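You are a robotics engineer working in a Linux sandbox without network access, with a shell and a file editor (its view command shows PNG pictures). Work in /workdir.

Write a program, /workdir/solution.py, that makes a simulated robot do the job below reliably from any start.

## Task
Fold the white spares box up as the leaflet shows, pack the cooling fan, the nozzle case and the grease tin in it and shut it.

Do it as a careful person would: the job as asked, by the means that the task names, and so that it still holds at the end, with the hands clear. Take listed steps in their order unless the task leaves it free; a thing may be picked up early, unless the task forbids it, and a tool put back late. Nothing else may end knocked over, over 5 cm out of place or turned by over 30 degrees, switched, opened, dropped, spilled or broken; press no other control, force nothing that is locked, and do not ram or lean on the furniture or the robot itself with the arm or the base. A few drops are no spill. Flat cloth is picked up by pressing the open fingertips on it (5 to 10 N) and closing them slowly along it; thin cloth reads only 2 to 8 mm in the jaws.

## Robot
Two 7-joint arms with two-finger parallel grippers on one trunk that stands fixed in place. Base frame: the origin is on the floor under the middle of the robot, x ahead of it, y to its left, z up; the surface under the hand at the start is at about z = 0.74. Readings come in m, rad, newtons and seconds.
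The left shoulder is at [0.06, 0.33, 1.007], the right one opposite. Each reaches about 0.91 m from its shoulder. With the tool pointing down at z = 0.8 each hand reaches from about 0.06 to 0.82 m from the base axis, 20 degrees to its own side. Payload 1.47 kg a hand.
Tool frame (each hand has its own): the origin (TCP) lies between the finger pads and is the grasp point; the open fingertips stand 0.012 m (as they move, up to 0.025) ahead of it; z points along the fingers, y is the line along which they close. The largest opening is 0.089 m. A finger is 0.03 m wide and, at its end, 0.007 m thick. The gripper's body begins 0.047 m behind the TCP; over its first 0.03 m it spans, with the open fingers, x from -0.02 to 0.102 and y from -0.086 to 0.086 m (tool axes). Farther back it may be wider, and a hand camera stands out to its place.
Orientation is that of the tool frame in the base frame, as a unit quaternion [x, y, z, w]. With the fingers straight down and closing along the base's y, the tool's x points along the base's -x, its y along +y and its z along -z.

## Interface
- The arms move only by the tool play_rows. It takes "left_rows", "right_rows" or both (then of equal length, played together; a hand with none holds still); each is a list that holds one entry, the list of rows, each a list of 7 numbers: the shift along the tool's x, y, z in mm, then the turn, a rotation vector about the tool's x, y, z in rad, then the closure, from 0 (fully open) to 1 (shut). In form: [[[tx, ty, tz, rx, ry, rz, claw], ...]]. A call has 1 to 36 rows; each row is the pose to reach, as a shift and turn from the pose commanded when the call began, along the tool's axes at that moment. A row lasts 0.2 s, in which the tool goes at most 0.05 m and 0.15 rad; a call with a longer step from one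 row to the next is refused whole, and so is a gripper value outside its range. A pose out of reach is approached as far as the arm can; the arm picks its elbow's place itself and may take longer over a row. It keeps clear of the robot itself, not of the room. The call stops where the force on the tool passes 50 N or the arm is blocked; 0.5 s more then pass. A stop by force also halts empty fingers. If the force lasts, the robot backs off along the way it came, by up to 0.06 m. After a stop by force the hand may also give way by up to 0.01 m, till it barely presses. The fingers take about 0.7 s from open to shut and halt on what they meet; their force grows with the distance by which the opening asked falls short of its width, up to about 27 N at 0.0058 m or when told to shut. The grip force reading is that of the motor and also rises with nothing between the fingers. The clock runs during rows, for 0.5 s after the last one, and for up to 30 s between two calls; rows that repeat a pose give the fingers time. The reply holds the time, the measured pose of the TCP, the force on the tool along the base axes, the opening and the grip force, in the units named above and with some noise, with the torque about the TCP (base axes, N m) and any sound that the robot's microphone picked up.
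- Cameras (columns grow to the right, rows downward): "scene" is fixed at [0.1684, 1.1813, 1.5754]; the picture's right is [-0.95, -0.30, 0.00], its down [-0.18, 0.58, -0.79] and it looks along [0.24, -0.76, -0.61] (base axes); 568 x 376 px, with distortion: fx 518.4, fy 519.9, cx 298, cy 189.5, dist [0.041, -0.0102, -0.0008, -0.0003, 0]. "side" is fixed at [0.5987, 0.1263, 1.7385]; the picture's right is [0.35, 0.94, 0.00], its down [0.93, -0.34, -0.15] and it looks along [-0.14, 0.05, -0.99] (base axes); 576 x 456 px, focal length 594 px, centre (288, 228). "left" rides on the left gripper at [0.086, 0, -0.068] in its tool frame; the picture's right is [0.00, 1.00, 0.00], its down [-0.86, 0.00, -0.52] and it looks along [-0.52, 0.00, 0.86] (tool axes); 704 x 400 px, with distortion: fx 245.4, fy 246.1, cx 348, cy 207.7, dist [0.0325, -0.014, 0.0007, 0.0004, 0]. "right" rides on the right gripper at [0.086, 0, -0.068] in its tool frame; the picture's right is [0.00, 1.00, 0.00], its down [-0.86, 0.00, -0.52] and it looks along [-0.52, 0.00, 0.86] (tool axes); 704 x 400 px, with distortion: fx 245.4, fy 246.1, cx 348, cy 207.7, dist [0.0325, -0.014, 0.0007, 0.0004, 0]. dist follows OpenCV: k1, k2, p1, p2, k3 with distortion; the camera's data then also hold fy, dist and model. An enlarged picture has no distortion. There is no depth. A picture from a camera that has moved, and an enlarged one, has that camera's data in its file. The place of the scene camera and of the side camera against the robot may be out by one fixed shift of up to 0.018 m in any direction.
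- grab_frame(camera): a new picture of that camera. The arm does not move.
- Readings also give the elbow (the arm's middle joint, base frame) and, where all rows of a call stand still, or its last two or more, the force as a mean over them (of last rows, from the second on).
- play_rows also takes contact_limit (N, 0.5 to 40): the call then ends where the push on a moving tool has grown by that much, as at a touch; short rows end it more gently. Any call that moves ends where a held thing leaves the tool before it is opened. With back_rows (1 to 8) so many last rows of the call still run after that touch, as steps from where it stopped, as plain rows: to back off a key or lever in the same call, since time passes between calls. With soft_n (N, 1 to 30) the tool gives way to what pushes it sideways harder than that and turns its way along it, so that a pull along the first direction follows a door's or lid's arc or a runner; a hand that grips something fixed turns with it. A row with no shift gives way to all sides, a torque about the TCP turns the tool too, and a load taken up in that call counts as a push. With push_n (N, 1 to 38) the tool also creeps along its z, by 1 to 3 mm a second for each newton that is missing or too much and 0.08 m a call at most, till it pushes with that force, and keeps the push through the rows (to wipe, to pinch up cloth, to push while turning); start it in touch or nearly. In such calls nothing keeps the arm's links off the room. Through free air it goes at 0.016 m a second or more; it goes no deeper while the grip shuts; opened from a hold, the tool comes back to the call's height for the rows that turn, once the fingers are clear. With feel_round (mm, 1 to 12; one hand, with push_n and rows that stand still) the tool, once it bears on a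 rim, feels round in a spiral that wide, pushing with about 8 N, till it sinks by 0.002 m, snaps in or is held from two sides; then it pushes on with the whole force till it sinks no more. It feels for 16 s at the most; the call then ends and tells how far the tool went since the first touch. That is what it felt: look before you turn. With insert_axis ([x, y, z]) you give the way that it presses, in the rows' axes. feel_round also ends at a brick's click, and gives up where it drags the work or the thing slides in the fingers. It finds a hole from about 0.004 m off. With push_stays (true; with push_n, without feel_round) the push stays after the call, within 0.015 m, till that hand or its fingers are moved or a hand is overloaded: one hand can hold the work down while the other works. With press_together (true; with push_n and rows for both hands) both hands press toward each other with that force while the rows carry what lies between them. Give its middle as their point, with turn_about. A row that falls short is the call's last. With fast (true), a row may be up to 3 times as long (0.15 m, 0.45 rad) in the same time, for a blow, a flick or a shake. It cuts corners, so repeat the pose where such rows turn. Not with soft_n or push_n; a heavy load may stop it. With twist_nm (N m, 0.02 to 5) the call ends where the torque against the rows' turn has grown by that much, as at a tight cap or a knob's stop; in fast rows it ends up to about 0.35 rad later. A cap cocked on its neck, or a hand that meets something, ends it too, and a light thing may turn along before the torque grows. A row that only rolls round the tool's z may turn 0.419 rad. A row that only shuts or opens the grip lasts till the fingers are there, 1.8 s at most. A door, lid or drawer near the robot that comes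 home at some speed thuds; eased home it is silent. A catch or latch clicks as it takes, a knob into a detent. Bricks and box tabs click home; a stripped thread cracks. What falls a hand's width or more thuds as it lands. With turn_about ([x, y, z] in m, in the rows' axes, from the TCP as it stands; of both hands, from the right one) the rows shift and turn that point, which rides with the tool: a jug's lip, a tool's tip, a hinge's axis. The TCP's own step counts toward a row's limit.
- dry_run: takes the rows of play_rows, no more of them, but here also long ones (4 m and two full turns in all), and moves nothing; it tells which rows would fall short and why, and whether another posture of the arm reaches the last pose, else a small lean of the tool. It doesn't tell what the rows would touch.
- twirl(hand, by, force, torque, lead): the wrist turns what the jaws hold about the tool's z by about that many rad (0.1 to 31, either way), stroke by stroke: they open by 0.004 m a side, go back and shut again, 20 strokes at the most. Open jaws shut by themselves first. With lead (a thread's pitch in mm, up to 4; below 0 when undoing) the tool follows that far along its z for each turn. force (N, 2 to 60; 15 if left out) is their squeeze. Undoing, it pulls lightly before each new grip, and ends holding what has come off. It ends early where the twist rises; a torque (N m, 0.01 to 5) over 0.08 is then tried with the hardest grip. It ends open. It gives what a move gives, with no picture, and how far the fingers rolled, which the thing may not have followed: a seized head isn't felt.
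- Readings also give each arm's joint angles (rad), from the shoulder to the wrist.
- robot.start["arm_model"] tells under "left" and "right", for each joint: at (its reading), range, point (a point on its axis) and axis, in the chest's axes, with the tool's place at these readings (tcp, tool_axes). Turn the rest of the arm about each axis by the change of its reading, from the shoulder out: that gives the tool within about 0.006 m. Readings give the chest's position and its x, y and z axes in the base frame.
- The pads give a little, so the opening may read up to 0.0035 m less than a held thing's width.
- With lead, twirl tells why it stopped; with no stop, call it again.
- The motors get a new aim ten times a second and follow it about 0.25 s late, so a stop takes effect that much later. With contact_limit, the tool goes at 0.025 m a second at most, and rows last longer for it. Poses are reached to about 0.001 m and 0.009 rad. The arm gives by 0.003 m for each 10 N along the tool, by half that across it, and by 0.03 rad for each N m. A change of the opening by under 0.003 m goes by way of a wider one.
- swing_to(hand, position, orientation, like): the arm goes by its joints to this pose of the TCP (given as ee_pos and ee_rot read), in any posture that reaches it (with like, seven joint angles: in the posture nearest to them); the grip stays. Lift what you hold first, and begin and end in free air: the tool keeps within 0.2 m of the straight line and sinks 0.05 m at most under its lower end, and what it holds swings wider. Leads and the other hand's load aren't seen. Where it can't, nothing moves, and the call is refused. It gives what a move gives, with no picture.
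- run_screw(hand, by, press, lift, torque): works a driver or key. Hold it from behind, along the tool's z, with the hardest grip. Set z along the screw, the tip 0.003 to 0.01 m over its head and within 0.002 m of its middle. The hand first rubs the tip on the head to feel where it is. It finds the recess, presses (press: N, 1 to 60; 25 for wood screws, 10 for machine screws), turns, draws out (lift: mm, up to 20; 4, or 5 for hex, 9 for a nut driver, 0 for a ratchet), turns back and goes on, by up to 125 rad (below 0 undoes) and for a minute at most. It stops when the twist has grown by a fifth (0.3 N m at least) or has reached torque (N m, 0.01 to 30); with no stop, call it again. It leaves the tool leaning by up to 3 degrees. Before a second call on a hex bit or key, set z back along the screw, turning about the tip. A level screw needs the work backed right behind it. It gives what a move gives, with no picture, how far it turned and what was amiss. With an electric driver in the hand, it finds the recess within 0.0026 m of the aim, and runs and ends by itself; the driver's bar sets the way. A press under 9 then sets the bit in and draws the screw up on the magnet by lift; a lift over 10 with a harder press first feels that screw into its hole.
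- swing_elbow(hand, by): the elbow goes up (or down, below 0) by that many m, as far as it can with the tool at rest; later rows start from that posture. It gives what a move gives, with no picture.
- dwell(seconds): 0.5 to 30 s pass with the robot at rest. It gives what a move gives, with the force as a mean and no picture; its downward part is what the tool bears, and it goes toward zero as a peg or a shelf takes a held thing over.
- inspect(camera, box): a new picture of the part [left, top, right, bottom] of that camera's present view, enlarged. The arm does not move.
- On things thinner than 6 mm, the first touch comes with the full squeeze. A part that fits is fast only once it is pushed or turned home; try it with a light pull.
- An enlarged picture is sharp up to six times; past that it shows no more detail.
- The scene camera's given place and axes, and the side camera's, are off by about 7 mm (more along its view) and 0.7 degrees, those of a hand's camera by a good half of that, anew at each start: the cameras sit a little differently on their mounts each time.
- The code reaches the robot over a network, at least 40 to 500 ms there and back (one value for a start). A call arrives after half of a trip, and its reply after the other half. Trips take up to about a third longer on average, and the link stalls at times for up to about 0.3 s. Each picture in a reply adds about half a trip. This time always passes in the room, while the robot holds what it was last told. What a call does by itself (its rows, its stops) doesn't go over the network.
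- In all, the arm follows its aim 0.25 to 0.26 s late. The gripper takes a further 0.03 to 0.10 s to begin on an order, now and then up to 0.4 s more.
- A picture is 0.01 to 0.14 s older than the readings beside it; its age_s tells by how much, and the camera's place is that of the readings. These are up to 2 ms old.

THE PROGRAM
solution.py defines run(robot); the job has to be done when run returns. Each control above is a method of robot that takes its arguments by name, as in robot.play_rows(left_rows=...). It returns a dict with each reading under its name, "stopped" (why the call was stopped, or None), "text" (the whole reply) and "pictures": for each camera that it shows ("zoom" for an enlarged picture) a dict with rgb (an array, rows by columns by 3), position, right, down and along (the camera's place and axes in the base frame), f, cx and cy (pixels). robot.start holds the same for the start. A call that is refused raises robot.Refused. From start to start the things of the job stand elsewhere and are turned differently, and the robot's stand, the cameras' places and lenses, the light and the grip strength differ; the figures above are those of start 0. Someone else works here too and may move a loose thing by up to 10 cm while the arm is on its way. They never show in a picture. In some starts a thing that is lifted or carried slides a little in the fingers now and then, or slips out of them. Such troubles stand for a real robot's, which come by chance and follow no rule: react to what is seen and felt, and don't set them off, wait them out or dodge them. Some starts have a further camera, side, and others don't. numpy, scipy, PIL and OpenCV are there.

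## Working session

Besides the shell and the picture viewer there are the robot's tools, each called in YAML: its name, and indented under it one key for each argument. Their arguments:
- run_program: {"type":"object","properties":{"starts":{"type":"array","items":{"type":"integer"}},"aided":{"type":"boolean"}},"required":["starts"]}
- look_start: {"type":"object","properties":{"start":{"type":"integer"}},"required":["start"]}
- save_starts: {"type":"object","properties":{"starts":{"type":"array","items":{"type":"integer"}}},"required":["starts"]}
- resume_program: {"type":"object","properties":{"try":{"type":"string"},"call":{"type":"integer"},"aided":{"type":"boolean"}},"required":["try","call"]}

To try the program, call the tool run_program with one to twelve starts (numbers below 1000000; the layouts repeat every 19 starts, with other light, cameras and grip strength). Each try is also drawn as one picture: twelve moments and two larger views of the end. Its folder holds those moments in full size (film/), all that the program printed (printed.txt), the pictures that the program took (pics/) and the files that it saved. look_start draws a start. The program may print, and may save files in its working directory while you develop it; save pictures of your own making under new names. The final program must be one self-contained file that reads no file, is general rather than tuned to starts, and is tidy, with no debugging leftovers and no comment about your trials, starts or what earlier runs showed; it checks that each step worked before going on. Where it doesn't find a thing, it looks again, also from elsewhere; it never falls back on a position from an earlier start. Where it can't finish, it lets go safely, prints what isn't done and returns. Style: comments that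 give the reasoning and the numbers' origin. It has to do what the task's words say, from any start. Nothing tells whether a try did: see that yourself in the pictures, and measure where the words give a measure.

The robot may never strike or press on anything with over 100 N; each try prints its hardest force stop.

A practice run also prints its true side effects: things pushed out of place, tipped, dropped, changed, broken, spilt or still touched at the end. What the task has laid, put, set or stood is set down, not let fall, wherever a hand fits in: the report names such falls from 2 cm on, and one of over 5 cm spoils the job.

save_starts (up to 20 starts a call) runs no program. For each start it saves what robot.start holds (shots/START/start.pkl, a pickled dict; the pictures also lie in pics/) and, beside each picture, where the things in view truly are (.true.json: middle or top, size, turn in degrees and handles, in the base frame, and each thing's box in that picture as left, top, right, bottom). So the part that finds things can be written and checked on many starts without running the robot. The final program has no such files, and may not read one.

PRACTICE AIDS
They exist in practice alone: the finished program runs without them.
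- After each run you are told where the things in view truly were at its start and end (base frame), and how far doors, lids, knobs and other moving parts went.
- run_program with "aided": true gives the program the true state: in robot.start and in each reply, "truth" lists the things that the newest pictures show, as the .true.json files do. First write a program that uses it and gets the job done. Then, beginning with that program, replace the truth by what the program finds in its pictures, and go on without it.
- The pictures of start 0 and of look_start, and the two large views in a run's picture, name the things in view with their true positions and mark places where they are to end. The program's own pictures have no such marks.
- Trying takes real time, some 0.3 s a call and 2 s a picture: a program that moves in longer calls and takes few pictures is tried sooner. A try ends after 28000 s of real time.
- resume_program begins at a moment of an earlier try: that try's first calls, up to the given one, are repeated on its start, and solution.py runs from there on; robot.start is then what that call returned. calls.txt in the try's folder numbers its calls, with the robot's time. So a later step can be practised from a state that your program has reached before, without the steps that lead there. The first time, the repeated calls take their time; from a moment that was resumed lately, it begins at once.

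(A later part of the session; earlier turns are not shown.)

```bash
cd /workdir && cat src/c_see.py src/d_table.py src/i_poses.py
```

```text
# ---------------------------------------------------------------------------------------------
# Seeing. Card and table are about equally bright, but log(blue / red), here "blueness", is 0.43
# higher on the card in any light or shadow. The card's cut edges are brown like the table.
# ---------------------------------------------------------------------------------------------
WHITE = 0.43
DARK = -1.6  # log brightness against the lit table below which a pixel is a finger, not a shadow


class Eye:
    """A hand's camera: how it sits on its mount (turn in degrees, shift) and how it sees the table."""

    def __init__(self):
        self.mount = np.zeros(6)
        self.table = None


class View:
    def __init__(self, picture, eye, fingers=()):
        self.eye = eye
        self.lens = np.array([[picture['f'], 0, picture['cx'] - 0.5],
                              [0, picture.get('fy', picture['f']), picture['cy'] - 0.5], [0, 0, 1]])
        rgb = cv2.undistort(np.float32(picture['rgb']), self.lens, vec(*picture.get('dist', [0] * 5)))
        red, green, blue = np.log(cv2.GaussianBlur(rgb, (0, 0), 0.7) + 2).transpose(2, 0, 1)
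        self.nominal = shift(*vec(*picture['position']) * 1000)
        self.nominal[:3, :3] = np.array([picture[axis] for axis in ('right', 'down', 'along')]).T
        colours = np.dstack([blue - red, green - red, red])
        bright = colours[red > np.percentile(red, 95) - 0.5]
        if eye.table is None:  # the bright pixels fall into two groups; the less blue one is the table
            split = bright[:, 0].mean()
            for _ in range(8):
                split = (np.median(bright[bright[:, 0] < split, 0]) + np.median(bright[bright[:, 0] >= split, 0])) / 2
            eye.table = np.median(bright[bright[:, 0] < split], 0)[:2]
        self.colours = np.float32(colours - [*eye.table, np.median(bright[:, 2])])  # all 0 on the lit table
        hidden = np.zeros(red.shape, np.uint8)
        for corners in fingers:
            cv2.fillConvexPoly(hidden, cv2.convexHull(np.int32(self.project(corners))), 1)
        self.colours[cv2.dilate(hidden, np.ones((5, 5))) > 0] = np.nan

    @property
    def pose(self):
        mount = shift(*self.eye.mount[3:])
        mount[:3, :3] = Rotation.from_rotvec(self.eye.mount[:3], degrees=True).as_matrix()
        return self.nominal @ mount

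    def project(self, points):
        seen = apply(inv(self.pose), points) @ self.lens.T
        return seen[..., :2] / np.maximum(seen[..., 2:], 1e-3)

    def rays(self, pixels):
        return np.c_[pixels, np.ones(len(pixels))] @ (self.pose[:3, :3] @ inv(self.lens)).T

    def at(self, pixels, channel):
        """Blueness (0), greenness (1) or log brightness (2) at those pixels; nan where unseen."""
        return map_coordinates(self.colours[..., channel], (pixels[..., 1], pixels[..., 0]), order=1, cval=np.nan)

    def whiteness(self, points):
        """1 on card, 0 on the table; nan where unseen, or too dark to tell, as on the fingers."""
        pixels = self.project(points)
        return np.where(self.at(pixels, 2) > -1.1, np.clip(self.at(pixels, 0) / WHITE, 0, 1), np.nan)


def grid(middle, half, step, z):
    """Points on a level square; rows run along y, columns along x."""
    line = np.arange(-half, half + 0.1, step)
    x, y = np.meshgrid(middle[0] + line, middle[1] + line)
    return np.dstack([x, y, np.full_like(x, z)])


def mean_of(layers, unknown):
    layers = np.array(layers)
    count = np.isfinite(layers).sum(0)
    return np.where(count > 0, np.nansum(layers, 0) / np.maximum(count, 1), unknown)


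def search(box, views, span, turns):
    """Puts the box where its outline matches best, within `span` of its place and those turns."""
    step, half = 4.0, 360
    points = grid(box.place, half, step, TABLE + CARD)
    origin = views[0].pose[:3, 3]
    shape = np.float32(box.cast(origin, points.reshape(-1, 3) - origin) >= 0).reshape(points.shape[:2])
    outline = shape - cv2.GaussianBlur(shape, (0, 0), 3)
    points = grid(box.place, half + span, step, TABLE + CARD)
    white = np.float32(mean_of([view.whiteness(points) for view in views], 0.5))
    found = []
    for angle in turns:
        turned = cv2.warpAffine(outline, cv2.getRotationMatrix2D((half / step,) * 2, -float(angle), 1), outline.shape)
        _, score, _, (i, j) = cv2.minMaxLoc(cv2.matchTemplate(white, turned, cv2.TM_CCORR))
        found.append((score, i * step - span, j * step - span, angle))
    box.place += max(found)[1:]


def outline_in(box, view, names):
    """The points on the outline of those panels where that view should show white against brown:
    for each its panel, its place on the blank, its pixel and the normal from white to brown. The
    white is the panel's own face or, at the far border of a cut edge, a panel behind it."""
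    poses, found = box.poses(), []
    for number, name in enumerate(PANELS):
        if name in names:
            marks = PANELS[name].marks
            near = (marks[:, 2] > 0) == (apply(inv(poses[name]), view.pose[:3, 3])[2] > CARD / 2)
            along = np.cross(marks[:, 3:], (0, 0, 1))
            pixel, ahead, beyond = (view.project(apply(poses[name], marks[:, :3] + d)) for d in (0, along, marks[:, 3:]))
            normal = (ahead - pixel)[:, ::-1] * (1, -1)
            normal *= (np.sign(np.sum(normal * (beyond - pixel), 1)) * (2 * near - 1))[:, None]
            normal /= np.linalg.norm(normal, axis=1, keepdims=True) + 1e-9
            found.append(np.c_[np.full(len(marks), number), near, marks[:, :3], pixel, normal][near | (box.angle[name] > 20)])
    found = np.vstack(found)
    found = found[view.at(found[:, 5:7], 2) > DARK]
    panel, near, pixel, normal = found[:, 0].astype(int), found[:, 1] > 0, found[:, 5:7], found[:, 7:]
    white, brown = (box.cast(view.pose[:3, 3], view.rays(pixel + d * normal)) for d in (-1.5, 1.2 + 0.6 * near[:, None]))
    keep = (white >= 0) & ((white == panel) == near) & (brown < 0)
    return panel[keep], found[keep, 2:5], pixel[keep], normal[keep]


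def edge_offsets(view, pixels, normals, reach):
    """How far along each normal the blueness drops most steeply; nan where it doesn't drop."""
    line = np.arange(-reach - 3, reach + 3.1, 0.5)
    probes = pixels[:, None] + line[:, None] * normals[:, None]
    lit = view.at(probes, 2) > DARK
    drop = -gaussian_filter1d(np.where(lit, view.at(probes, 0), np.nan), 1.2, order=1, truncate=3)
    a, b, c, line = drop[:, :-2], drop[:, 1:-1], drop[:, 2:], line[1:-1]
    # A step of a third of WHITE, blurred over a pixel or two, still drops by 0.02 in half a pixel.
    peaks = np.where((b > 0.02) & (b >= a) & (b > c) & (abs(line) <= reach), b / (1 + (line / reach) ** 2), 0)
    best = np.arange(len(peaks)), peaks.argmax(1)
    return np.where(peaks[best] > 0, (line + 0.25 * (a - c) / (a - 2 * b + c - 1e-9))[best], np.nan)


def fit(box, views, slack, eyes=()):
    """Moves the box, the panels in `slack` (name: likely error of its angle) and the mounts of those
    `eyes` till the outline lies on the edges in the views. Returns, for each view, how many outline
    points then lie within a pixel of an edge, and how many were in sight."""
    count = 3 + len(slack)
    start = np.r_[box.place, [box.angle[name] for name in slack], np.zeros(6 * len(eyes))]
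    spread = np.r_[10, 10, 4, list(slack.values()), [0.5, 0.5, 0.5, 4, 4, 4] * len(eyes)]

    def misses(values):
        box.place = values[:3].copy()
        box.angle.update(zip(slack, values[3:]))
        for eye, mount in zip(eyes, values[count:].reshape(-1, 6)):
            eye.mount = mount.copy()
        poses = np.array(list(box.poses().values()))
        return [np.sum((view.project(np.einsum('nij,nj->ni', poses[panel, :3], marks)) - edge) * normal, 1)
                for view, (panel, marks, edge, normal, _) in zip(views, matches)]

    def costs(values, scale):
        """Far misses count less (Cauchy). Neighbouring points err together, so each counts a third."""
        miss = np.concatenate(misses(values))
        return np.r_[np.sign(miss) * scale * np.sqrt(np.log1p((miss / scale) ** 2)), 3 * (values - start) / spread]

    values = np.concatenate([start[:count], *(eye.mount for eye in eyes)])
    for reach in (9, 6, 3, 2):
        matches = []
        for view in views:
            panel, marks, pixels, normals = outline_in(box, view, PANELS)
            offset = edge_offsets(view, pixels, normals, reach)
            ok = np.isfinite(offset)
            matches.append((panel[ok], np.c_[marks, np.ones(len(ok))][ok],
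                            (pixels + offset[:, None] * normals)[ok], normals[ok], len(ok)))
        values = least_squares(costs, values, x_scale=spread, xtol=1e-4, ftol=1e-4, args=(reach / 4,)).x
    return [(int(np.sum(abs(miss) < 1)), match[-1]) for miss, match in zip(misses(values), matches)]


def sweep(box, view, name, angles):
    """Sets that panel to the angle at which the view shows most of its outline, and its children's."""
    family = [name]
    for other, panel in PANELS.items():
        if panel.parent in family:
            family.append(other)
    scores = []
    for box.angle[name] in angles:
        offset = edge_offsets(view, *outline_in(box, view, family)[2:], 2.5)
        scores.append(np.sum(np.where(np.isfinite(offset), 1 - (offset / 3) ** 2, -0.3)))
    box.angle[name] = float(angles[int(np.argmax(scores))])


# ---------------------------------------------------------------------------------------------
# The table, the leaflet and the three spares
# ---------------------------------------------------------------------------------------------
SPARE_HEIGHT = 20.0
SPARES = {'nozzle case': (78, 46), 'cooling fan': (50, 50), 'grease tin': (45, 45)}


def strongest_step(points, values, angles):
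    """The straight line across which a map rises most: a frame on it, its x along the rise."""
    slope = np.dstack(np.gradient(cv2.GaussianBlur(np.float32(values), (0, 0), 1))[::-1])
    steep = np.linalg.norm(slope, axis=2) > 0.02
    found = []
    for angle in angles:
        way = vec(cos(angle), sin(angle))
        rise, edges = np.histogram(points[steep][:, :2] @ way, np.arange(-1500, 1500), weights=slope[steep] @ way)
        rise = gaussian_filter1d(rise, 4)
        found.append((rise.max(), angle, edges[rise.argmax()] + 0.5))
    _, angle, offset = max(found)
    return turn('z', angle) @ shift(offset, 0, TABLE)


class Room:
    """The table's near edge and its two ends, and the leaflet's foot, from views of the flat blank."""

    def __init__(self, views, box):
        points = grid((500, 150), 680, 4, TABLE)
        votes = np.zeros(points.shape[:2])
        for view in views:
            blue, green, bright = (view.at(view.project(points), channel) for channel in range(3))
            votes += (abs(blue) < 0.16) & (abs(green) < 0.05) & (bright > -0.6)
        blank = box.cast(vec(*box.place[:2], 1e5), points.reshape(-1, 3) - (*box.place[:2], 1e5)) >= 0
        votes[cv2.dilate(np.uint8(blank.reshape(votes.shape)), np.ones((3, 3))) > 0] = len(views)
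        votes = cv2.morphologyEx(votes, cv2.MORPH_CLOSE, np.ones((5, 5)))
        near = strongest_step(points, votes, np.arange(-40, 40, 0.5))
        heading = np.degrees(np.arctan2(near[1, 0], near[0, 0]))
        self.edges = [near] + [strongest_step(points, votes * (apply(inv(near), points)[..., 0] < 300), [heading + a])
                               for a in (90, -90)]
        hidden = (votes == 0) & (self.on_table(points) > 15)
        self.leaflet = strongest_step(points, hidden & (apply(inv(near), points)[..., 0] < 640), heading + np.arange(-40, 40, 0.5))
        depth, along = apply(inv(self.leaflet), points[hidden])[:, :2].T
        along = np.sort(along[abs(depth - 16) < 10])
        self.leaflet_ends = max(np.split(along, np.flatnonzero(np.diff(along) > 12) + 1), key=len)[[0, -1]]

    def on_table(self, points):
        """How far inside the table's edges the points are."""
        return np.min([apply(inv(edge), points)[..., 0] for edge in self.edges], 0)

    def off_leaflet(self, points):
        """How far the points are from the leaflet, a tent 265 high whose face leans back 1 in 2."""
        depth, along, height = np.moveaxis(apply(inv(self.leaflet), points), -1, 0)
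        return np.max([(height / 2 - depth) * 0.89, height - 265,
                       self.leaflet_ends[0] - along, along - self.leaflet_ends[1]], 0)


def find_spares(views, room, middle, half):
    """The spares near `middle`, each as (x, y, direction of its length). A point belongs to a
    spare's footprint if the views show the spare's colour both there and near its height over it.
    Only the tin's lid is blue: its body mirrors the table."""
    step = 1.5
    low = grid(middle, half, step, TABLE + 2)
    layers = []
    for view in views:
        tints = []
        for points in (low, low + (0, 0, SPARE_HEIGHT - 4)):
            pixels = view.project(points)
            blue, green, bright = (view.at(pixels, channel) for channel in range(3))
            orange, azure = green < 0.3 * np.maximum(blue, -0.6) - 0.08, blue > 0.75
            tints.append(np.array([orange, (bright < -0.85) & (blue > -0.05) & ~orange & ~azure, azure]))
        tints[0][2] = True
        clear_of_fingers = pixels[..., 1] < view.lens[1, 2] + 0.17 * view.lens[1, 1]
        layers.append(np.where(np.isfinite(blue) & clear_of_fingers, tints[0] & tints[1], np.nan))
    masks = (mean_of(layers, 0) > 0.45) & (room.on_table(low) > 0) & (room.off_leaflet(low) > 0)
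    found = {}
    for (name, size), mask in zip(SPARES.items(), masks):
        mask = cv2.morphologyEx(np.uint8(mask), cv2.MORPH_CLOSE, np.ones((5, 5)))
        best = 8  # a blob whose sides are further out than this is something else, or partly hidden
        for contour in cv2.findContours(mask, cv2.RETR_EXTERNAL, cv2.CHAIN_APPROX_NONE)[0]:
            if len(contour) < 60:
                continue
            blob = cv2.drawContours(np.zeros_like(mask), [contour], -1, 1, -1)
            blob = cv2.morphologyEx(blob, cv2.MORPH_OPEN, cv2.getStructuringElement(cv2.MORPH_ELLIPSE, (5, 5))) > 0
            if blob.any():
                centre, sides, angle = cv2.minAreaRect(np.float32(low[blob][:, :2]))
                error = np.abs(np.sort(sides)[::-1] + step - size).max()
                if error < best:
                    best, found[name] = error, vec(*centre, angle + 90 * (sides[1] > sides[0]))
    return found


def off_spares(spares, points):
    """How far the points are from the nearest of those spares."""
    distance = np.full(points.shape[:-1], 1000.0)
    for name, (x, y, angle) in spares.items():
        local = apply(inv(shift(x, y, TABLE) @ turn('z', angle)), points)
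        outside = np.maximum(abs(local) - (SPARES[name][0] / 2, SPARES[name][1] / 2, SPARE_HEIGHT), 0)
        distance = np.minimum(distance, np.linalg.norm(outside, axis=-1))
    return distance


# ---------------------------------------------------------------------------------------------
# Hand poses, in the frame of the box or of one of its creases
# ---------------------------------------------------------------------------------------------
SHUT_TIP = np.array([(x, s * half, 25 - back) for x in (-15, 15) for s in (-1, 1)
                     for half, back in ((6, 0), (12.5, 10), (12.5, 22))])


def holding(arm, y, z=CARD, x=0.0):
    """Shut fingers on the card, the wrist leaning to the arm's own side, out of the other's way."""
    return put((x, y, z), facing(0, 30, 90 * arm.sign), tip())


def touching(point, normal, attitude):
    """The shut fingers against the face of a card whose middle plane passes `point`, but off the table."""
    thickness = np.max(-(apply(attitude, SHUT_TIP) - apply(attitude, tip())) @ normal)
    point = point + (CARD / 2 + thickness) * normal
    return put((*point[:2], max(point[2], 4.5)), attitude, tip())


class Crease:
    """A panel that one open finger raises from the table and folds over with its pad. The frame lies
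    under the crease, x toward the panel's parent. `side` (1 or -1) is where along y the camera is."""

    def __init__(self, name, side, y=0.0, width=None):
        self.side = side
        self.frame = shift(y=y) @ PANELS[name].frame
        self.width = width or PANELS[name].width

    def attitude(self, back, roll=0.0, skew=0.0):
        return turn('z', self.side * skew) @ turn('y', -back) @ turn('x', -self.side * roll) @ facing(90 * self.side)

    def edge(self, angle):
        """The lower corner of the free edge, with the panel up by `angle`."""
        return vec(-self.width * cos(angle) - 1.5 * sin(angle), 0, 1.5 + self.width * sin(angle) - 1.5 * cos(angle))

    def pad(self, point, back, gap, finger=1):
        """The outer finger's (1) or the inner finger's (-1) pad tip at `point`, the wrist leaning back."""
        return self.frame @ put(point, self.attitude(back), tip(gap, -finger * self.side)), gap

    def corner(self, x, z, back=5.0, roll=-2.0, skew=3.0):
        """The outer fingertip's leading corner at (x, z); as given it is the lowest and touches first."""
        return self.frame @ put((x, -15 * self.side, z), self.attitude(back, roll, skew), tip(OPEN, -self.side, -15))

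    def landing(self, z=0.0):
        return self.corner(-self.width - 7, z)

    def arc(self, start, end):
        """The pad 9 below the free edge, from one angle to another. The fingers narrow as the panel
        comes over, so that the inner one stays off the holding hand."""
        way = []
        for angle in np.linspace(start, end, int(abs(end - start) / 8) + 2):
            slope = max(angle, 78)
            way.append(self.pad(self.edge(angle) - 9 * vec(-cos(slope), 0, sin(slope)),
                                np.interp(angle, [110, 150], [12, -3]), np.interp(angle, [60, 110], [OPEN, 30])))
        return way


CREASES = {'front wall': Crease('front wall', -1, width=103.5), 'lid flap': Crease('lid flap', 1),
           **{f'{side} side': Crease(f'{side} side', -s, 25) for s, side in SIDES.items()},
           **{f'{side} lid wing': Crease(f'{side} lid wing', -s, 33) for s, side in SIDES.items()}}


def on_ear(s, e, stand, angle):
    """Shut fingers on the outer face of the ear at corner (s, e), 36 from its crease and 9 above the
    floor's, where the push hardly bends the side that carries it. `stand` is that side's angle."""
    up, inward, out = vec(s * cos(stand), 0, sin(stand)), vec(-s * sin(stand), 0, cos(stand)), vec(0, e, 0)
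    point = vec(s * 91.5, e * 78.5, 1.5) + 9 * up + 36 * (out * cos(angle) + inward * sin(angle))
    return touching(point, out * sin(angle) - inward * cos(angle), facing(90 * e))


def on_side(s, angle):
    """Shut fingers on the outer face of a standing side, 35 up from its crease."""
    return touching(vec(s * (91.5 + 35 * cos(angle)), -45, 1.5 + 35 * sin(angle)),
                    vec(s * sin(angle), 0, -cos(angle)), facing(-90, 15, -90))


def behind_lid(y, z, lean, gap=0.0):
    """The left hand leaning back from the lid, the tip of its front finger at (y, z)."""
    return put((0, y, z), facing(0, lean, 90), tip(gap, 1)), gap


def before_flap(y, z, lean=20.0):
    """The right hand leaning back from the front wall, the far edge of its shut tips at (y, z)."""
    return put((0, y, z), facing(-90, lean, -90), tip(0, 0, -15)), 0.0


def round_back_wall(angle, lean, gap=0.0):
    """On the lid's outer face, 180 from the back wall's crease, with both up by `angle`."""
    return behind_lid(81.5 + 180 * cos(angle), 1.5 + 180 * sin(angle), lean, gap)


def astride_flap(rise, gap, above=14.0):
    """The left hand's fingers on both sides of the flap, with back wall and lid lifted by `rise`."""
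    radius, lean = 202.5 - min(1.5, rise / 13), 12 - 0.7 * rise
    point = 0, 81.5 + radius * cos(rise) + above * sin(lean), 1.5 + radius * sin(rise) + above * cos(lean)
    return put(point, facing(0, lean, 90), tip(gap)), gap


def on_lid(gape, radius=86.0):
    """The left hand's front finger on the lid, which is `gape` short of shut; the other is behind the box."""
    return behind_lid(81.5 - radius * cos(gape) + 3 * sin(gape), 51 + radius * sin(gape) + 3 * cos(gape),
                      np.interp(gape, [24, 75], [27, 40]), OPEN)


def on_flap(gape, bend):
    """The right hand on the flap of that lid, 28 below its crease, with the flap bent by `bend`."""
    slope = bend - gape
    return before_flap(81.5 - 153 * cos(gape) - 28 * cos(slope) - 1.5 * sin(slope),
                       51 + 153 * sin(gape) - 28 * sin(slope) + 1.5 * cos(slope))


def gripping(name, x, y, camera, z, lean=0.0, toward=0.0):
    """Fingers on both sides of a spare at (x, y), their tips at that z, or higher if they lean."""
    return put((x, y, z + 25 * sin(lean)), facing(camera, lean, toward), tip(SPARES[name][1]))


def finger_points(gap):
    """Points all round both fingers near their tips, in the tool frame."""
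    return np.array([(x, s * (gap / 2 + out), tip_z(gap)) for x in (-15, 0, 15) for s in (-1, 1) for out in (0, 12)])


def off_tray(points):
    """How far the points (box frame) are from the folded tray's walls, and from the lid behind it."""
    x, y = abs(points[..., 0]), points[..., 1]
    return np.max([x - 93, -83 - y, y - 300, np.minimum(89 - x, 73 - abs(y))], 0)


# ---------------------------------------------------------------------------------------------
# Where the box should stand
# ---------------------------------------------------------------------------------------------


def tray_poses(left, right):
    """The outermost poses of folding the tray: (arm, pose, gap, whether the fingers need the table)."""
    return [(right, holding(right, -55), 0, True), (left, holding(left, 35), 0, True),
            (right, CREASES['front wall'].landing(), OPEN, True),
            *((left, CREASES[f'{side} side'].landing(), OPEN, True) for side in SIDES.values()),
            *((arm, on_ear(s, arm.sign, 88, -35), 0, False) for s in SIDES for arm in (left, right))]


def lid_poses(left, right):
    """The same for folding the lid, packing and shutting."""
    return [(right, holding(right, 170), 0, True), (left, *behind_lid(330, 30, 45), False),
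            (right, *before_flap(-40, 56, 0), False), (right, shift(40, 33, 96) @ facing(90), 60, False),
            *((left, CREASES[name].landing(), OPEN, True) for name in ('left lid wing', 'right lid wing', 'lid flap'))]


class Stage:
    """Judges places for the box. An ease of 0 is just possible, and 1 is comfortable."""

    def __init__(self, box, room, spares):
        self.place, self.room, self.spares = box.place, room, spares
        self.outline = np.vstack([apply(inv(box.pose) @ pose, PANELS[name].marks[::8, :3])
                                  for name, pose in box.poses().items()])

    @staticmethod
    def at(spots, yaw, points):
        return apply(turn('z', yaw), points) + np.c_[spots, np.full(len(spots), TABLE)][:, None]

    def clearance(self, spots, yaw):
        outline = self.at(spots, yaw, self.outline)
        return np.array([self.room.off_leaflet(outline).min(1), off_spares(self.spares, outline).min(1)])

    def ease(self, poses, spots, yaw):
        ease = [*(self.clearance(spots, yaw) - 8) / 15]
        for arm, pose, gap, lands in poses:
            hand = self.at(spots, yaw, apply(pose, hand_points(gap)))
            stretch, roll = arm.posture(self.at(spots, yaw, [pose[:3, 3]])[:, 0], turn('z', yaw) @ pose)
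            longest = 600 if lands and not gap else 630  # pinning the card down takes a less stretched arm
            ease += [(longest - stretch) / 50, (stretch - 150) / 60, (180 - abs(roll)) / 20,
                     (self.room.off_leaflet(hand).min(1) - 8) / 20, (off_spares(self.spares, hand[:, :4]).min(1) - 10) / 15]
            if lands:
                ease.append((self.room.on_table(hand[:, :4]).min(1) - 5) / 15)
        return np.array(ease)

    def cost(self, poses, later, spots, yaw):
        """Grows as an ease falls short of 1, and steeply near 0. The later poses count less, since
        the box can be moved again for them."""
        ease = self.ease(poses, spots, yaw)
        cost = np.sum(np.clip(1 - ease, 0, None) ** 2 + 30 * np.clip(0.25 - ease, 0, None) ** 2, 0) + 0.3 * (yaw / 27) ** 2
        return cost + 0.3 * np.sum(np.clip(1 - self.ease(later, spots, yaw), 0, 1.5) ** 2, 0)

    def grip(self, arm, y):
        """Where across the card, at that y, the hand presses to slide it: over the table and in reach."""
        def ease(pose):
            pose = Box(self.place).pose @ pose
            return min(45, self.room.on_table(pose[:3, 3]), arm.to_spare(pose[:3, 3], pose)[0])

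        return arm, max((put((x, y, CARD), facing(0), tip()) for x in (0, -45, 45)), key=ease)

    def way_is_free(self, goal, grips):
        """Whether sliding straight there takes the box no nearer to anything than 6 mm, or than it is."""
        least = np.minimum(self.clearance(self.place[None, :2], self.place[2]) - 2, 6)
        for *spot, yaw in np.linspace(self.place, goal, 12)[1:]:
            if np.any(self.clearance([spot], yaw) < least):
                return False
            for arm, pose in grips:
                point = self.at([spot], yaw, [pose[:3, 3]])[0, 0]
                if min(arm.to_spare(point, turn('z', yaw) @ pose)[0], self.room.on_table(point) - 20) < 0:
                    return False
        return True

    def better(self, poses, later, grips):
        """The easiest place that has a free way, or None if no place is much easier than the present one."""
        limit = self.cost(poses, later, self.place[None, :2], self.place[2])[0] - 0.6
        if limit < 0.3:
            return None
        spots, places = grid((450, 130), 200, 8, 0)[:, 12:-12, :2].reshape(-1, 2), []
        for yaw in np.arange(-27.0, 28, 3):
            free = spots[self.clearance(spots, yaw).min(0) > 6]
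            cost = self.cost(poses, later, free, yaw) + np.linalg.norm(free - self.place[:2], axis=1) / 1000
            places += [(c, *spot, yaw) for c, spot in zip(cost, free) if c < limit]
        return next((vec(*place) for _, *place in sorted(places)[:600] if self.way_is_free(place, grips)), None)
```

```bash
cd /workdir && cat src/j_job.py
```

```text
# ---------------------------------------------------------------------------------------------
# The job. Folded card springs back to about 0.55 of the most that it was bent (0.6 if it was held
# there a while), so what has to stand square is folded nearly flat first.
# ---------------------------------------------------------------------------------------------
HIGH = TABLE + 350  # the fingertips clear the leaflet
LOCKED = ('front wall', 'wall top', 'inner wall', 'left front ear', 'right front ear', 'left side', 'right side')
PLACES = {'nozzle case': (-40, 0), 'cooling fan': (40, -28), 'grease tin': (40, 33)}  # on the box's floor


class Job:
    def __init__(self, robot):
        self.rig = Rig(robot)
        self.left, self.right = self.rig.left, self.rig.right
        self.box = self.room = self.holder = self.picked_at = None
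        self.spares, self.packed, self.locked = {}, set(), False

    # ----- looking -----

    def park(self, arm):
        arm.travel(shift(320, 470 * arm.sign, HIGH) @ facing(0), over=arm.pose[2, 3] - TABLE, strict=False)

    def survey(self):
        """Three views by each hand, turned differently. They give the blank's place, the room and,
        since all six have to agree, how the cameras really sit on their mounts."""
        for arm in (self.left, self.right):
            pose = arm.pose
            pose[:3, 3] = min(pose[0, 3], 400), pose[1, 3], HIGH
            arm.go(pose)
        self.left.go(shift(y=470 - self.left.pose[1, 3]) @ self.left.pose)
        for nudge in (0, 50, -50):
            views = []
            for arm, y in ((self.right, -50 + nudge), (self.left, 200 + nudge)):
                arm.swing(shift(330, y, HIGH) @ facing(180))
                views.append(arm.view())
                arm.follow([shift(410, y, HIGH) @ facing(-90 * arm.sign), shift(500, y, HIGH) @ facing(0)])
                views.append(arm.view())
                arm.go(shift(450, y + 120 * arm.sign, HIGH) @ facing(90 * arm.sign))
                views.append(arm.view())
                self.park(arm)
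            box = Box((480, 150, 0))
            search(box, views, 320, np.arange(-180, 180, 3))
            fit(box, views, {}, (self.left.eye, self.right.eye))
            matches = fit(box, views, {}, (self.left.eye, self.right.eye))
            dev(self, 'survey', matches, self.left.eye.mount, self.right.eye.mount)  #D
            if all(good > max(60, 0.65 * seen) for good, seen in matches):
                self.box, self.room = box, Room(views, box)
                self.spares = find_spares(views, self.room, (500, -30), 390)
                return
            for arm in (self.left, self.right):
                arm.eye.mount = np.zeros(6)
        raise Trouble('the flat blank was not found')

    def look(self, arm, y=None, moved=None):
        """Finds the box anew, from above that y of it or from where the hand is. `moved` gives, for
        panels that were just worked on, the range of angles in which they are to be sought."""
        for attempt in range(3):
            if y is not None or attempt:
                height = max(230, self.rig.ceiling + 20) + 40 * attempt
                spot = shift(-30 * (attempt == 2), 100 * arm.sign if y is None else y, height)
                # Folding starts from here. With the elbow straight up the forearm would be nearly in line
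                # with a hand at the table, and would have to spin half round for a slight tilt of the fingers.
                arm.perch(self.box.pose @ spot @ facing(90 * arm.sign), 0, inward=35)
            view, fits = arm.view(), []
            for span in (0, 120):  # first where it was; then, in case it has been moved, all around
                box = Box(self.box.place, self.box.angle)
                if span:
                    search(box, [view], span, np.arange(-21, 22, 3))
                fit(box, [view], self.slack(box))
                for name, (low, high) in (moved or {}).items():
                    sweep(box, view, name, np.arange(low, high + 1, 3))
                (good, seen), = fit(box, [view], self.slack(box))
                dev(self, f'look {arm.side} {y} {span} {good}/{seen}', box=box, view=view)  #D
                fits.append((good, seen, box))
                if good > 0.7 * seen:
                    break
            good, seen, box = max(fits, key=lambda found: found[0])
            if good > max(50, 0.5 * seen):  # the other hand may hide a good part of the outline
                self.box = box
                return view
        raise Trouble('the box is not to be seen')

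    def slack(self, box):
        """How many degrees each folded panel may have moved unseen."""
        return {name: 4.0 for name, angle in box.angle.items() if angle and not (self.locked and name in LOCKED)}

    def persist(self, arm, action, check, complaint, tries=4):
        """Does the action till the check finds it done."""
        for _ in range(tries):
            try:
                action()
            except Trouble as why:
                print(f'Trying again, as {why}.')
                arm.rise(110, speed=50)
                self.regain_hold(arm)
            if check():
                return
        raise Trouble(complaint)

    # ----- moving and holding the box -----

    def stage(self, poses, later=()):
        """Slides the box, a finger of each hand on it, to where there is room and reach for those poses."""
        for attempt in range(13):
            self.spot(self.look(self.right, -150), apply(self.box.pose, (0, -230, 0)), 300)
            self.seek_all()
            stage = Stage(self.box, self.room, self.spares)
            grips = stage.grip(self.left, 225), stage.grip(self.right, -45 if self.locked else -100)
            goal = stage.better(poses, later, grips)
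            dev(self, 'ease', stage.ease(poses, self.box.place[None, :2], self.box.place[2]).min(), 'goal', goal)  #D
            if goal is None or attempt == 12:
                break
            try:
                self.drag(goal, grips)
            except Trouble as why:
                print(f'The slide was cut short, as {why}.')
            for arm, _ in grips:
                arm.rise(110, speed=80)
        if attempt:
            self.park(self.left)
        if stage.ease(poses, self.box.place[None, :2], self.box.place[2]).min() < -0.4:
            raise Trouble('there is no room on the table to fold the box')

    def drag(self, goal, grips):
        """The fingers hold the card little better than the table does, so it follows them only
        about two thirds of the way, and they go a little beyond the goal."""
        for arm, pose in grips:
            arm.perch(self.box.pose @ pose, 0)
            arm.go(self.box.pose @ shift(z=90) @ pose)
        start = self.box.place
        self.look(self.right)
        if np.abs(self.box.place - start).max() > 10:
            return
        for arm, pose in grips:
            arm.go(self.box.pose @ shift(z=6) @ pose, speed=100, rest=1)
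            arm.go(arm.aim, rest=6, loaded=True, push=vec(0, 0, -10))
        move = 1.15 * (goal - start)
        far = np.linalg.norm(move[:2]) + 3.9 * abs(move[2])  # the left finger's way; faster than 14 mm/s it judders
        move /= max(1, far / 100)
        count = int(min(far, 100) / 2.8) + 1
        moves = [Box(place).pose @ inv(Box(start).pose) for place in np.linspace(start, start + move, count + 1)[1:]]
        rows = {key: rows for arm, _ in grips for key, rows in arm.rows([(step @ arm.aim, 0.0) for step in moves]).items()}
        self.rig.call('play_rows', **rows, contact_limit=28)
        dev(self, 'drag to', self.left.force, self.right.force)  #D
        self.box.place = start + 0.6 * move

    def hold(self, arm, y, force, other_y):
        """Pins the card to the table at that y. The other hand then looks from above `other_y`."""
        other = self.left if arm is self.right else self.right
        for _ in range(3):
            arm.perch(self.box.pose @ holding(arm, y), 0)
            arm.go(self.box.pose @ holding(arm, y, 110))
            self.look(arm)
            self.holder = arm, y, force, other_y
            try:
                arm.follow([self.box.pose @ holding(arm, y, height) for height in (70, 9)], speed=80, rest=2)
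                arm.go(arm.aim, rest=4, loaded=True, push=vec(0, 0, -10))  # the full push from afar would overshoot
                arm.go(arm.aim, rest=5, loaded=True, push=vec(0, 0, -force), push_stays=True)
                self.brace(vec(0, 0, 0))
            except Trouble as why:
                print(f'Trying again more lightly, as {why}.')
                force *= 0.8
                self.release(park=False)
                continue
            self.look(other, other_y)
            miss = apply(inv(self.box.pose) @ arm.pose, tip()) - (0, y, CARD)
            dev(self, 'hold', miss, arm.force)  #D
            if np.abs(miss).max() < 12 and arm.force[2] > 0.6 * force:
                return
            self.release(park=False)
        raise Trouble('the box could not be held down')

    def regain_hold(self, other):
        """An overload of either hand ends the holding push."""
        if self.holder and self.holder[0].force[2] < 0.6 * self.holder[2]:
            how = self.holder
            self.park(other)
            self.release(park=False)
            self.hold(*how)

    def brace(self, side_force):
        """The holding arm is springy (0.7 mm per N), so the card would slide before the finger took
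        any load. It leans against the coming push beforehand, till it feels that force (box frame)."""
        arm, _, force, _ = self.holder
        for _ in range(3):
            excess = (arm.force - self.box.pose[:3, :3] @ side_force) * (1, 1, 0)
            if np.linalg.norm(excess) < 2.5 and arm.force[2] > 0.7 * force:
                return
            arm.go(shift(*excess * 0.65) @ arm.aim, speed=20, rest=3, loaded=True, push=vec(0, 0, -force), push_stays=True)

    def release(self, park=True):
        arm, self.holder = self.holder[0], None
        arm.rise(60, speed=50)
        if park:
            self.park(arm)

    # ----- folding -----

    def flick(self, arm, crease, top, force):
        """Gets a finger under a panel that lies on the table. The tip lands beside it, presses on its
        3 mm edge, takes the edge up by friction, rolls its other corner under it and lifts it to `top`."""
        box = self.box.pose
        frame, inward = box @ crease.frame, (box @ crease.frame)[:3, 0]

        def corner(pose):
            return apply(inv(frame) @ pose, tip(OPEN, -crease.side, -15))[[0, 2]]

        arm.travel(box @ crease.landing(70), OPEN)
        arm.go(box @ crease.landing(4), speed=100, rest=1)
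        arm.go(arm.aim, loaded=True, rest=4, push=vec(0, 0, -5))
        table = corner(arm.pose)[1]
        dev(self, 'landed', corner(arm.pose), frame[:3, :3].T @ arm.force)  #D
        if table > 2.5:
            raise Trouble('the finger landed on something')
        for _ in range(4):  # the arm gives 0.3 mm per N; a tip that bears hard sticks short of the edge
            arm.go(shift(z=0.3 * (arm.force[2] - 3) - 0.6) @ arm.aim, loaded=True, rest=7, push=inward * force)
            dev(self, 'edge', corner(arm.pose), frame[:3, :3].T @ arm.force)  #D
            if arm.force[2] < 7 and corner(arm.pose)[0] > -crease.width - 4 or corner(arm.pose)[0] > 5 - crease.width:
                break
        arm.go(shift(z=7 + 0.3 * arm.force[2]) @ arm.aim, loaded=True, speed=15, rest=1, push=inward * force)
        dev(self, 'lift', corner(arm.pose), frame[:3, :3].T @ arm.force)  #D
        roll = np.degrees(np.arcsin(np.clip((corner(arm.pose)[1] - table + 0.5) / 30, 0.1, 0.3)))
        x, z = corner(arm.aim)
        arm.follow([box @ crease.corner(x, z, 5, roll - 2, 3), box @ crease.corner(x, z + 1, 8, roll, 1),
                    box @ crease.corner(x, z + 2, 12, roll, -1)], loaded=True, push=inward * force)
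        dev(self, 'roll', corner(arm.pose), frame[:3, :3].T @ arm.force)  #D
        first = np.degrees(np.arcsin(8 / crease.width))
        arm.follow([shift(*frame[:3, :3] @ (crease.edge(angle) - crease.edge(first))) @ arm.aim
                    for angle in np.linspace(first, top, 9)[1:]], loaded=True)
        dev(self, 'up', corner(arm.pose), frame[:3, :3].T @ arm.force)  #D
        if arm.force @ inward > -1.5:
            raise Trouble('the edge slipped off the finger')
        arm.aim = shift(*inward * 0.55 * force) @ arm.pose

    def play(self, arm, way, **options):
        """Follows a way that is given in the box's frame."""
        return arm.follow([(self.box.pose @ pose, gap) for pose, gap in way], **options)

    def get_behind(self, arm, crease, angle):
        """Brings the outer finger down beside a panel that stands off the table, to below its edge."""
        arm.travel(self.box.pose @ crease.pad((-crease.width - 9, 0, max(4, crease.edge(angle)[2] - 14)), 12, OPEN)[0], OPEN)

    def fold(self, name, end, wait, least, look_y):
        """Folds a side, a wing or the lid's flap over to `end`, till it stays up by `least`."""
        arm, crease = self.left, CREASES[name]
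        ears = [other for other, panel in PANELS.items() if panel.parent == name]

        def action():
            self.brace(crease.frame[:3, 0] * 3.5)
            start = self.box.angle[name]
            if start < 20:
                self.flick(arm, crease, 45, 9)
                start = 58
            else:
                self.get_behind(arm, crease, start)
            self.play(arm, crease.arc(start, end), loaded=True, speed=50, rest=1)
            if wait:
                self.rig.call('dwell', seconds=wait)
            dev(self, 'held', (self.box.pose @ crease.frame)[:3, :3].T @ arm.force)  #D
            back = [(pose, arm.gap) for pose, _ in crease.arc(end, 75)[1:-2]]
            self.play(arm, back + [crease.pad((-25, 0, 100), 5, arm.gap)], speed=80, loaded=True)
            self.box.angle.update({name: (0.56 if wait else 0.5) * end}, **dict.fromkeys(ears, -18.0))  # the floor's neighbours splay the ears

        def check():
            self.look(arm, look_y, {name: (0, 120), **dict.fromkeys(ears, (-45, 9))})
            return self.box.angle[name] >= least

        self.persist(arm, action, check, f'the {name} does not stay up', tries=5)

    def fold_ear(self, arm, s):
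        """Turns an ear in past square: short of that it would jam the wall that closes over it."""
        name, side = f'{SIDES[s]} {ENDS[arm.sign]} ear', f'{SIDES[s]} side'

        def action():
            stand, start = min(self.box.angle[side], 90) - 3, self.box.angle[name] - 35 if self.box.angle[name] > 20 else -52
            way = [(on_ear(s, arm.sign, stand, angle), 0.0) for angle in np.linspace(start, 167, 16)]
            arm.travel(self.box.pose @ shift(z=60) @ way[0][0], 0)
            self.play(arm, way[:1], speed=100)
            self.play(arm, way, loaded=True, speed=80, rest=2)
            self.rig.call('dwell', seconds=15)
            dev(self, 'ear held', self.box.pose[:3, :3].T @ arm.force)  #D
            back = [(on_ear(s, arm.sign, stand, angle), 0.0) for angle in (150, 125, 100, 70)]
            self.play(arm, back + [(shift(z=85) @ back[-1][0], 0.0)], speed=100)
            self.box.angle[name] = 97.0

        def check():
            self.look(arm, 70 * arm.sign, {side: (72, 102), name: (-45, 126)})
            return self.box.angle[name] >= 89

        self.persist(arm, action, check, f'the {name} does not stay in')

    def square_side(self, s):
        """Turning its ears leans a side outward; a push from outside sets it upright again."""
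        arm, name = self.right, f'{SIDES[s]} side'

        def action():
            arm.travel(self.box.pose @ shift(z=60) @ on_side(s, 60), 0)
            self.play(arm, [(on_side(s, 60), 0.0)], speed=100)
            self.play(arm, [(on_side(s, angle), 0.0) for angle in (80, 96)], speed=40, rest=2, loaded=True)
            dev(self, 'square', self.box.pose[:3, :3].T @ arm.force)  #D
            self.play(arm, [(on_side(s, 70), 0.0), (shift(z=65) @ on_side(s, 65), 0.0)], speed=60, loaded=True)

        def check():
            self.look(arm, -70, {name: (72, 102)})
            return self.box.angle[name] >= 83

        if self.box.angle[name] < 87:
            self.persist(arm, action, check, f'the {name} leans outward', tries=3)

    def raise_front(self):
        """Stands the front wall up against the ears and starts the two creases of its top."""
        arm, crease = self.right, CREASES['front wall']

        def action():
            arm.perch(self.box.pose @ crease.landing(), OPEN, inward=42)
            self.brace(vec(0, 3, 0))
            if self.box.angle['front wall'] < 12:
                self.flick(arm, crease, 35, 7)
            else:
                self.get_behind(arm, crease, self.box.angle['front wall'])
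            way = [crease.pad(crease.edge(a) * 100 / crease.width - 11 * vec(-cos(max(a, 78)), 0, sin(max(a, 78))), 12, OPEN)
                   for a in np.linspace(45, 100, 8)]
            way += [crease.pad((2 + 40 * sin(a) - 1.5 * cos(a), 0, 53 + 40 * cos(a) + 1.5 * sin(a)), 12, gap)
                    for a, gap in ((30, 70), (45, 55), (55, 45))]
            self.play(arm, way, loaded=True, speed=60, rest=5)
            self.play(arm, [crease.pad((0, 0, 118), 12, 45)], speed=80)
            self.box.angle.update({'front wall': 47.0, 'wall top': 16.0, 'inner wall': 1.0})

        def check():
            self.look(arm, -110, {'front wall': (0, 81), 'wall top': (0, 60)})
            return self.box.angle['front wall'] > 35

        self.persist(arm, action, check, 'the front wall does not come up', tries=5)

    def tuck_in(self):
        """Rolls the inner wall over the ears and down. The inner finger leads: it stands the front
        wall up, lays the inner wall over and slides down it, while the outer finger comes to back the
        front wall. Closing the fingers then presses the three layers together."""
        arm, crease = self.right, CREASES['front wall']

        def lead(x, z, back, gap):
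            return crease.pad((x, 0, z), back, gap, finger=-1)

        def over(angle):
            """On the inner wall, which has tipped from upright by `angle` round the top of the ears."""
            radius = np.interp(angle, [0, 90, 150], [34, 39, 41])
            x = np.interp(angle, [90, 150], [0, 6.5]) + radius * sin(angle) - 1.5 * cos(angle)
            back = np.interp(angle, [60, 90, 120, 150], [40, 30, 18, 6])
            gap = 48 if angle < 100 else (x + 1.5 + np.interp(angle, [100, 120, 180], [3, 0, -1])) / cos(back)
            return lead(x, 51 + radius * cos(angle) + 1.5 * sin(angle), back, gap)

        arm.perch(self.box.pose @ lead(-95, 125, 20, 48)[0], 48)
        self.play(arm, [lead(-95, 125, 20, 48), lead(-85, 125, 20, 48), lead(-75, 80, 40, 48)], speed=100)
        self.play(arm, [lead(-45, 72, 40, 48), lead(-14, 82, 40, 48)], speed=60, loaded=True)
        self.play(arm, [over(angle) for angle in (30, 60, 80, 95)], speed=50, loaded=True)
        self.box.angle.update({'front wall': 52.0, 'wall top': 53.0, 'inner wall': 25.0})  # how it would spring back
        dev(self, 'over 95', self.box.pose[:3, :3].T @ arm.force, arm.width)  #D
        self.play(arm, [over(angle) for angle in (110, 125, 140, 153)], speed=40, loaded=True, rest=2)
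        dev(self, 'over 153', self.box.pose[:3, :3].T @ arm.force, arm.width)  #D
        try:
            for x, z, back in ((30, 11, 3), (33, 7, 0), (35, 3, 0)):
                self.play(arm, [lead(x, z, back, x + 2.5)], speed=20, loaded=True, rest=1)
                dev(self, 'down', self.box.pose[:3, :3].T @ arm.force, arm.width)  #D
                if np.linalg.norm(arm.force) > 20:
                    raise Trouble('the inner wall jams')
            for gap in (28, 22, 16, 10, 0):
                self.play(arm, [(lead(max(gap, 9.5) - 1.5, 4.5, 0, max(gap, 9.5))[0], gap)], speed=20, loaded=True, rest=2)
                dev(self, 'close', self.box.pose[:3, :3].T @ arm.force, arm.width)  #D
            if arm.width > 12:  # wall, ear and inner wall lie 9.5 thick
                raise Trouble('the inner wall is not home')
        finally:
            arm.go(arm.aim, max(25.0, arm.width + 10), loaded=True, rest=3)
        arm.rise(95, speed=80)

    def seat(self):
        """Presses the doubled wall down till its two tabs have clicked into the floor."""
        arm, crease = self.right, CREASES['front wall']
        for y in (0, 45, -45):
            arm.travel(self.box.pose @ crease.pad((3.3, y, 72), 0, 0)[0], 0)
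            self.play(arm, [crease.pad((3.3, y, 57), 0, 0)], speed=40, rest=1)
            for force in (8, 16, 25):
                arm.go(arm.aim, loaded=True, rest=5, push=vec(0, 0, -force))
            dev(self, 'seat', self.rig.clicks, apply(inv(self.box.pose) @ arm.pose, tip()))  #D
            arm.rise(95, speed=60)
            if self.rig.clicks >= 2:
                return
        raise Trouble('the tabs did not click')
```

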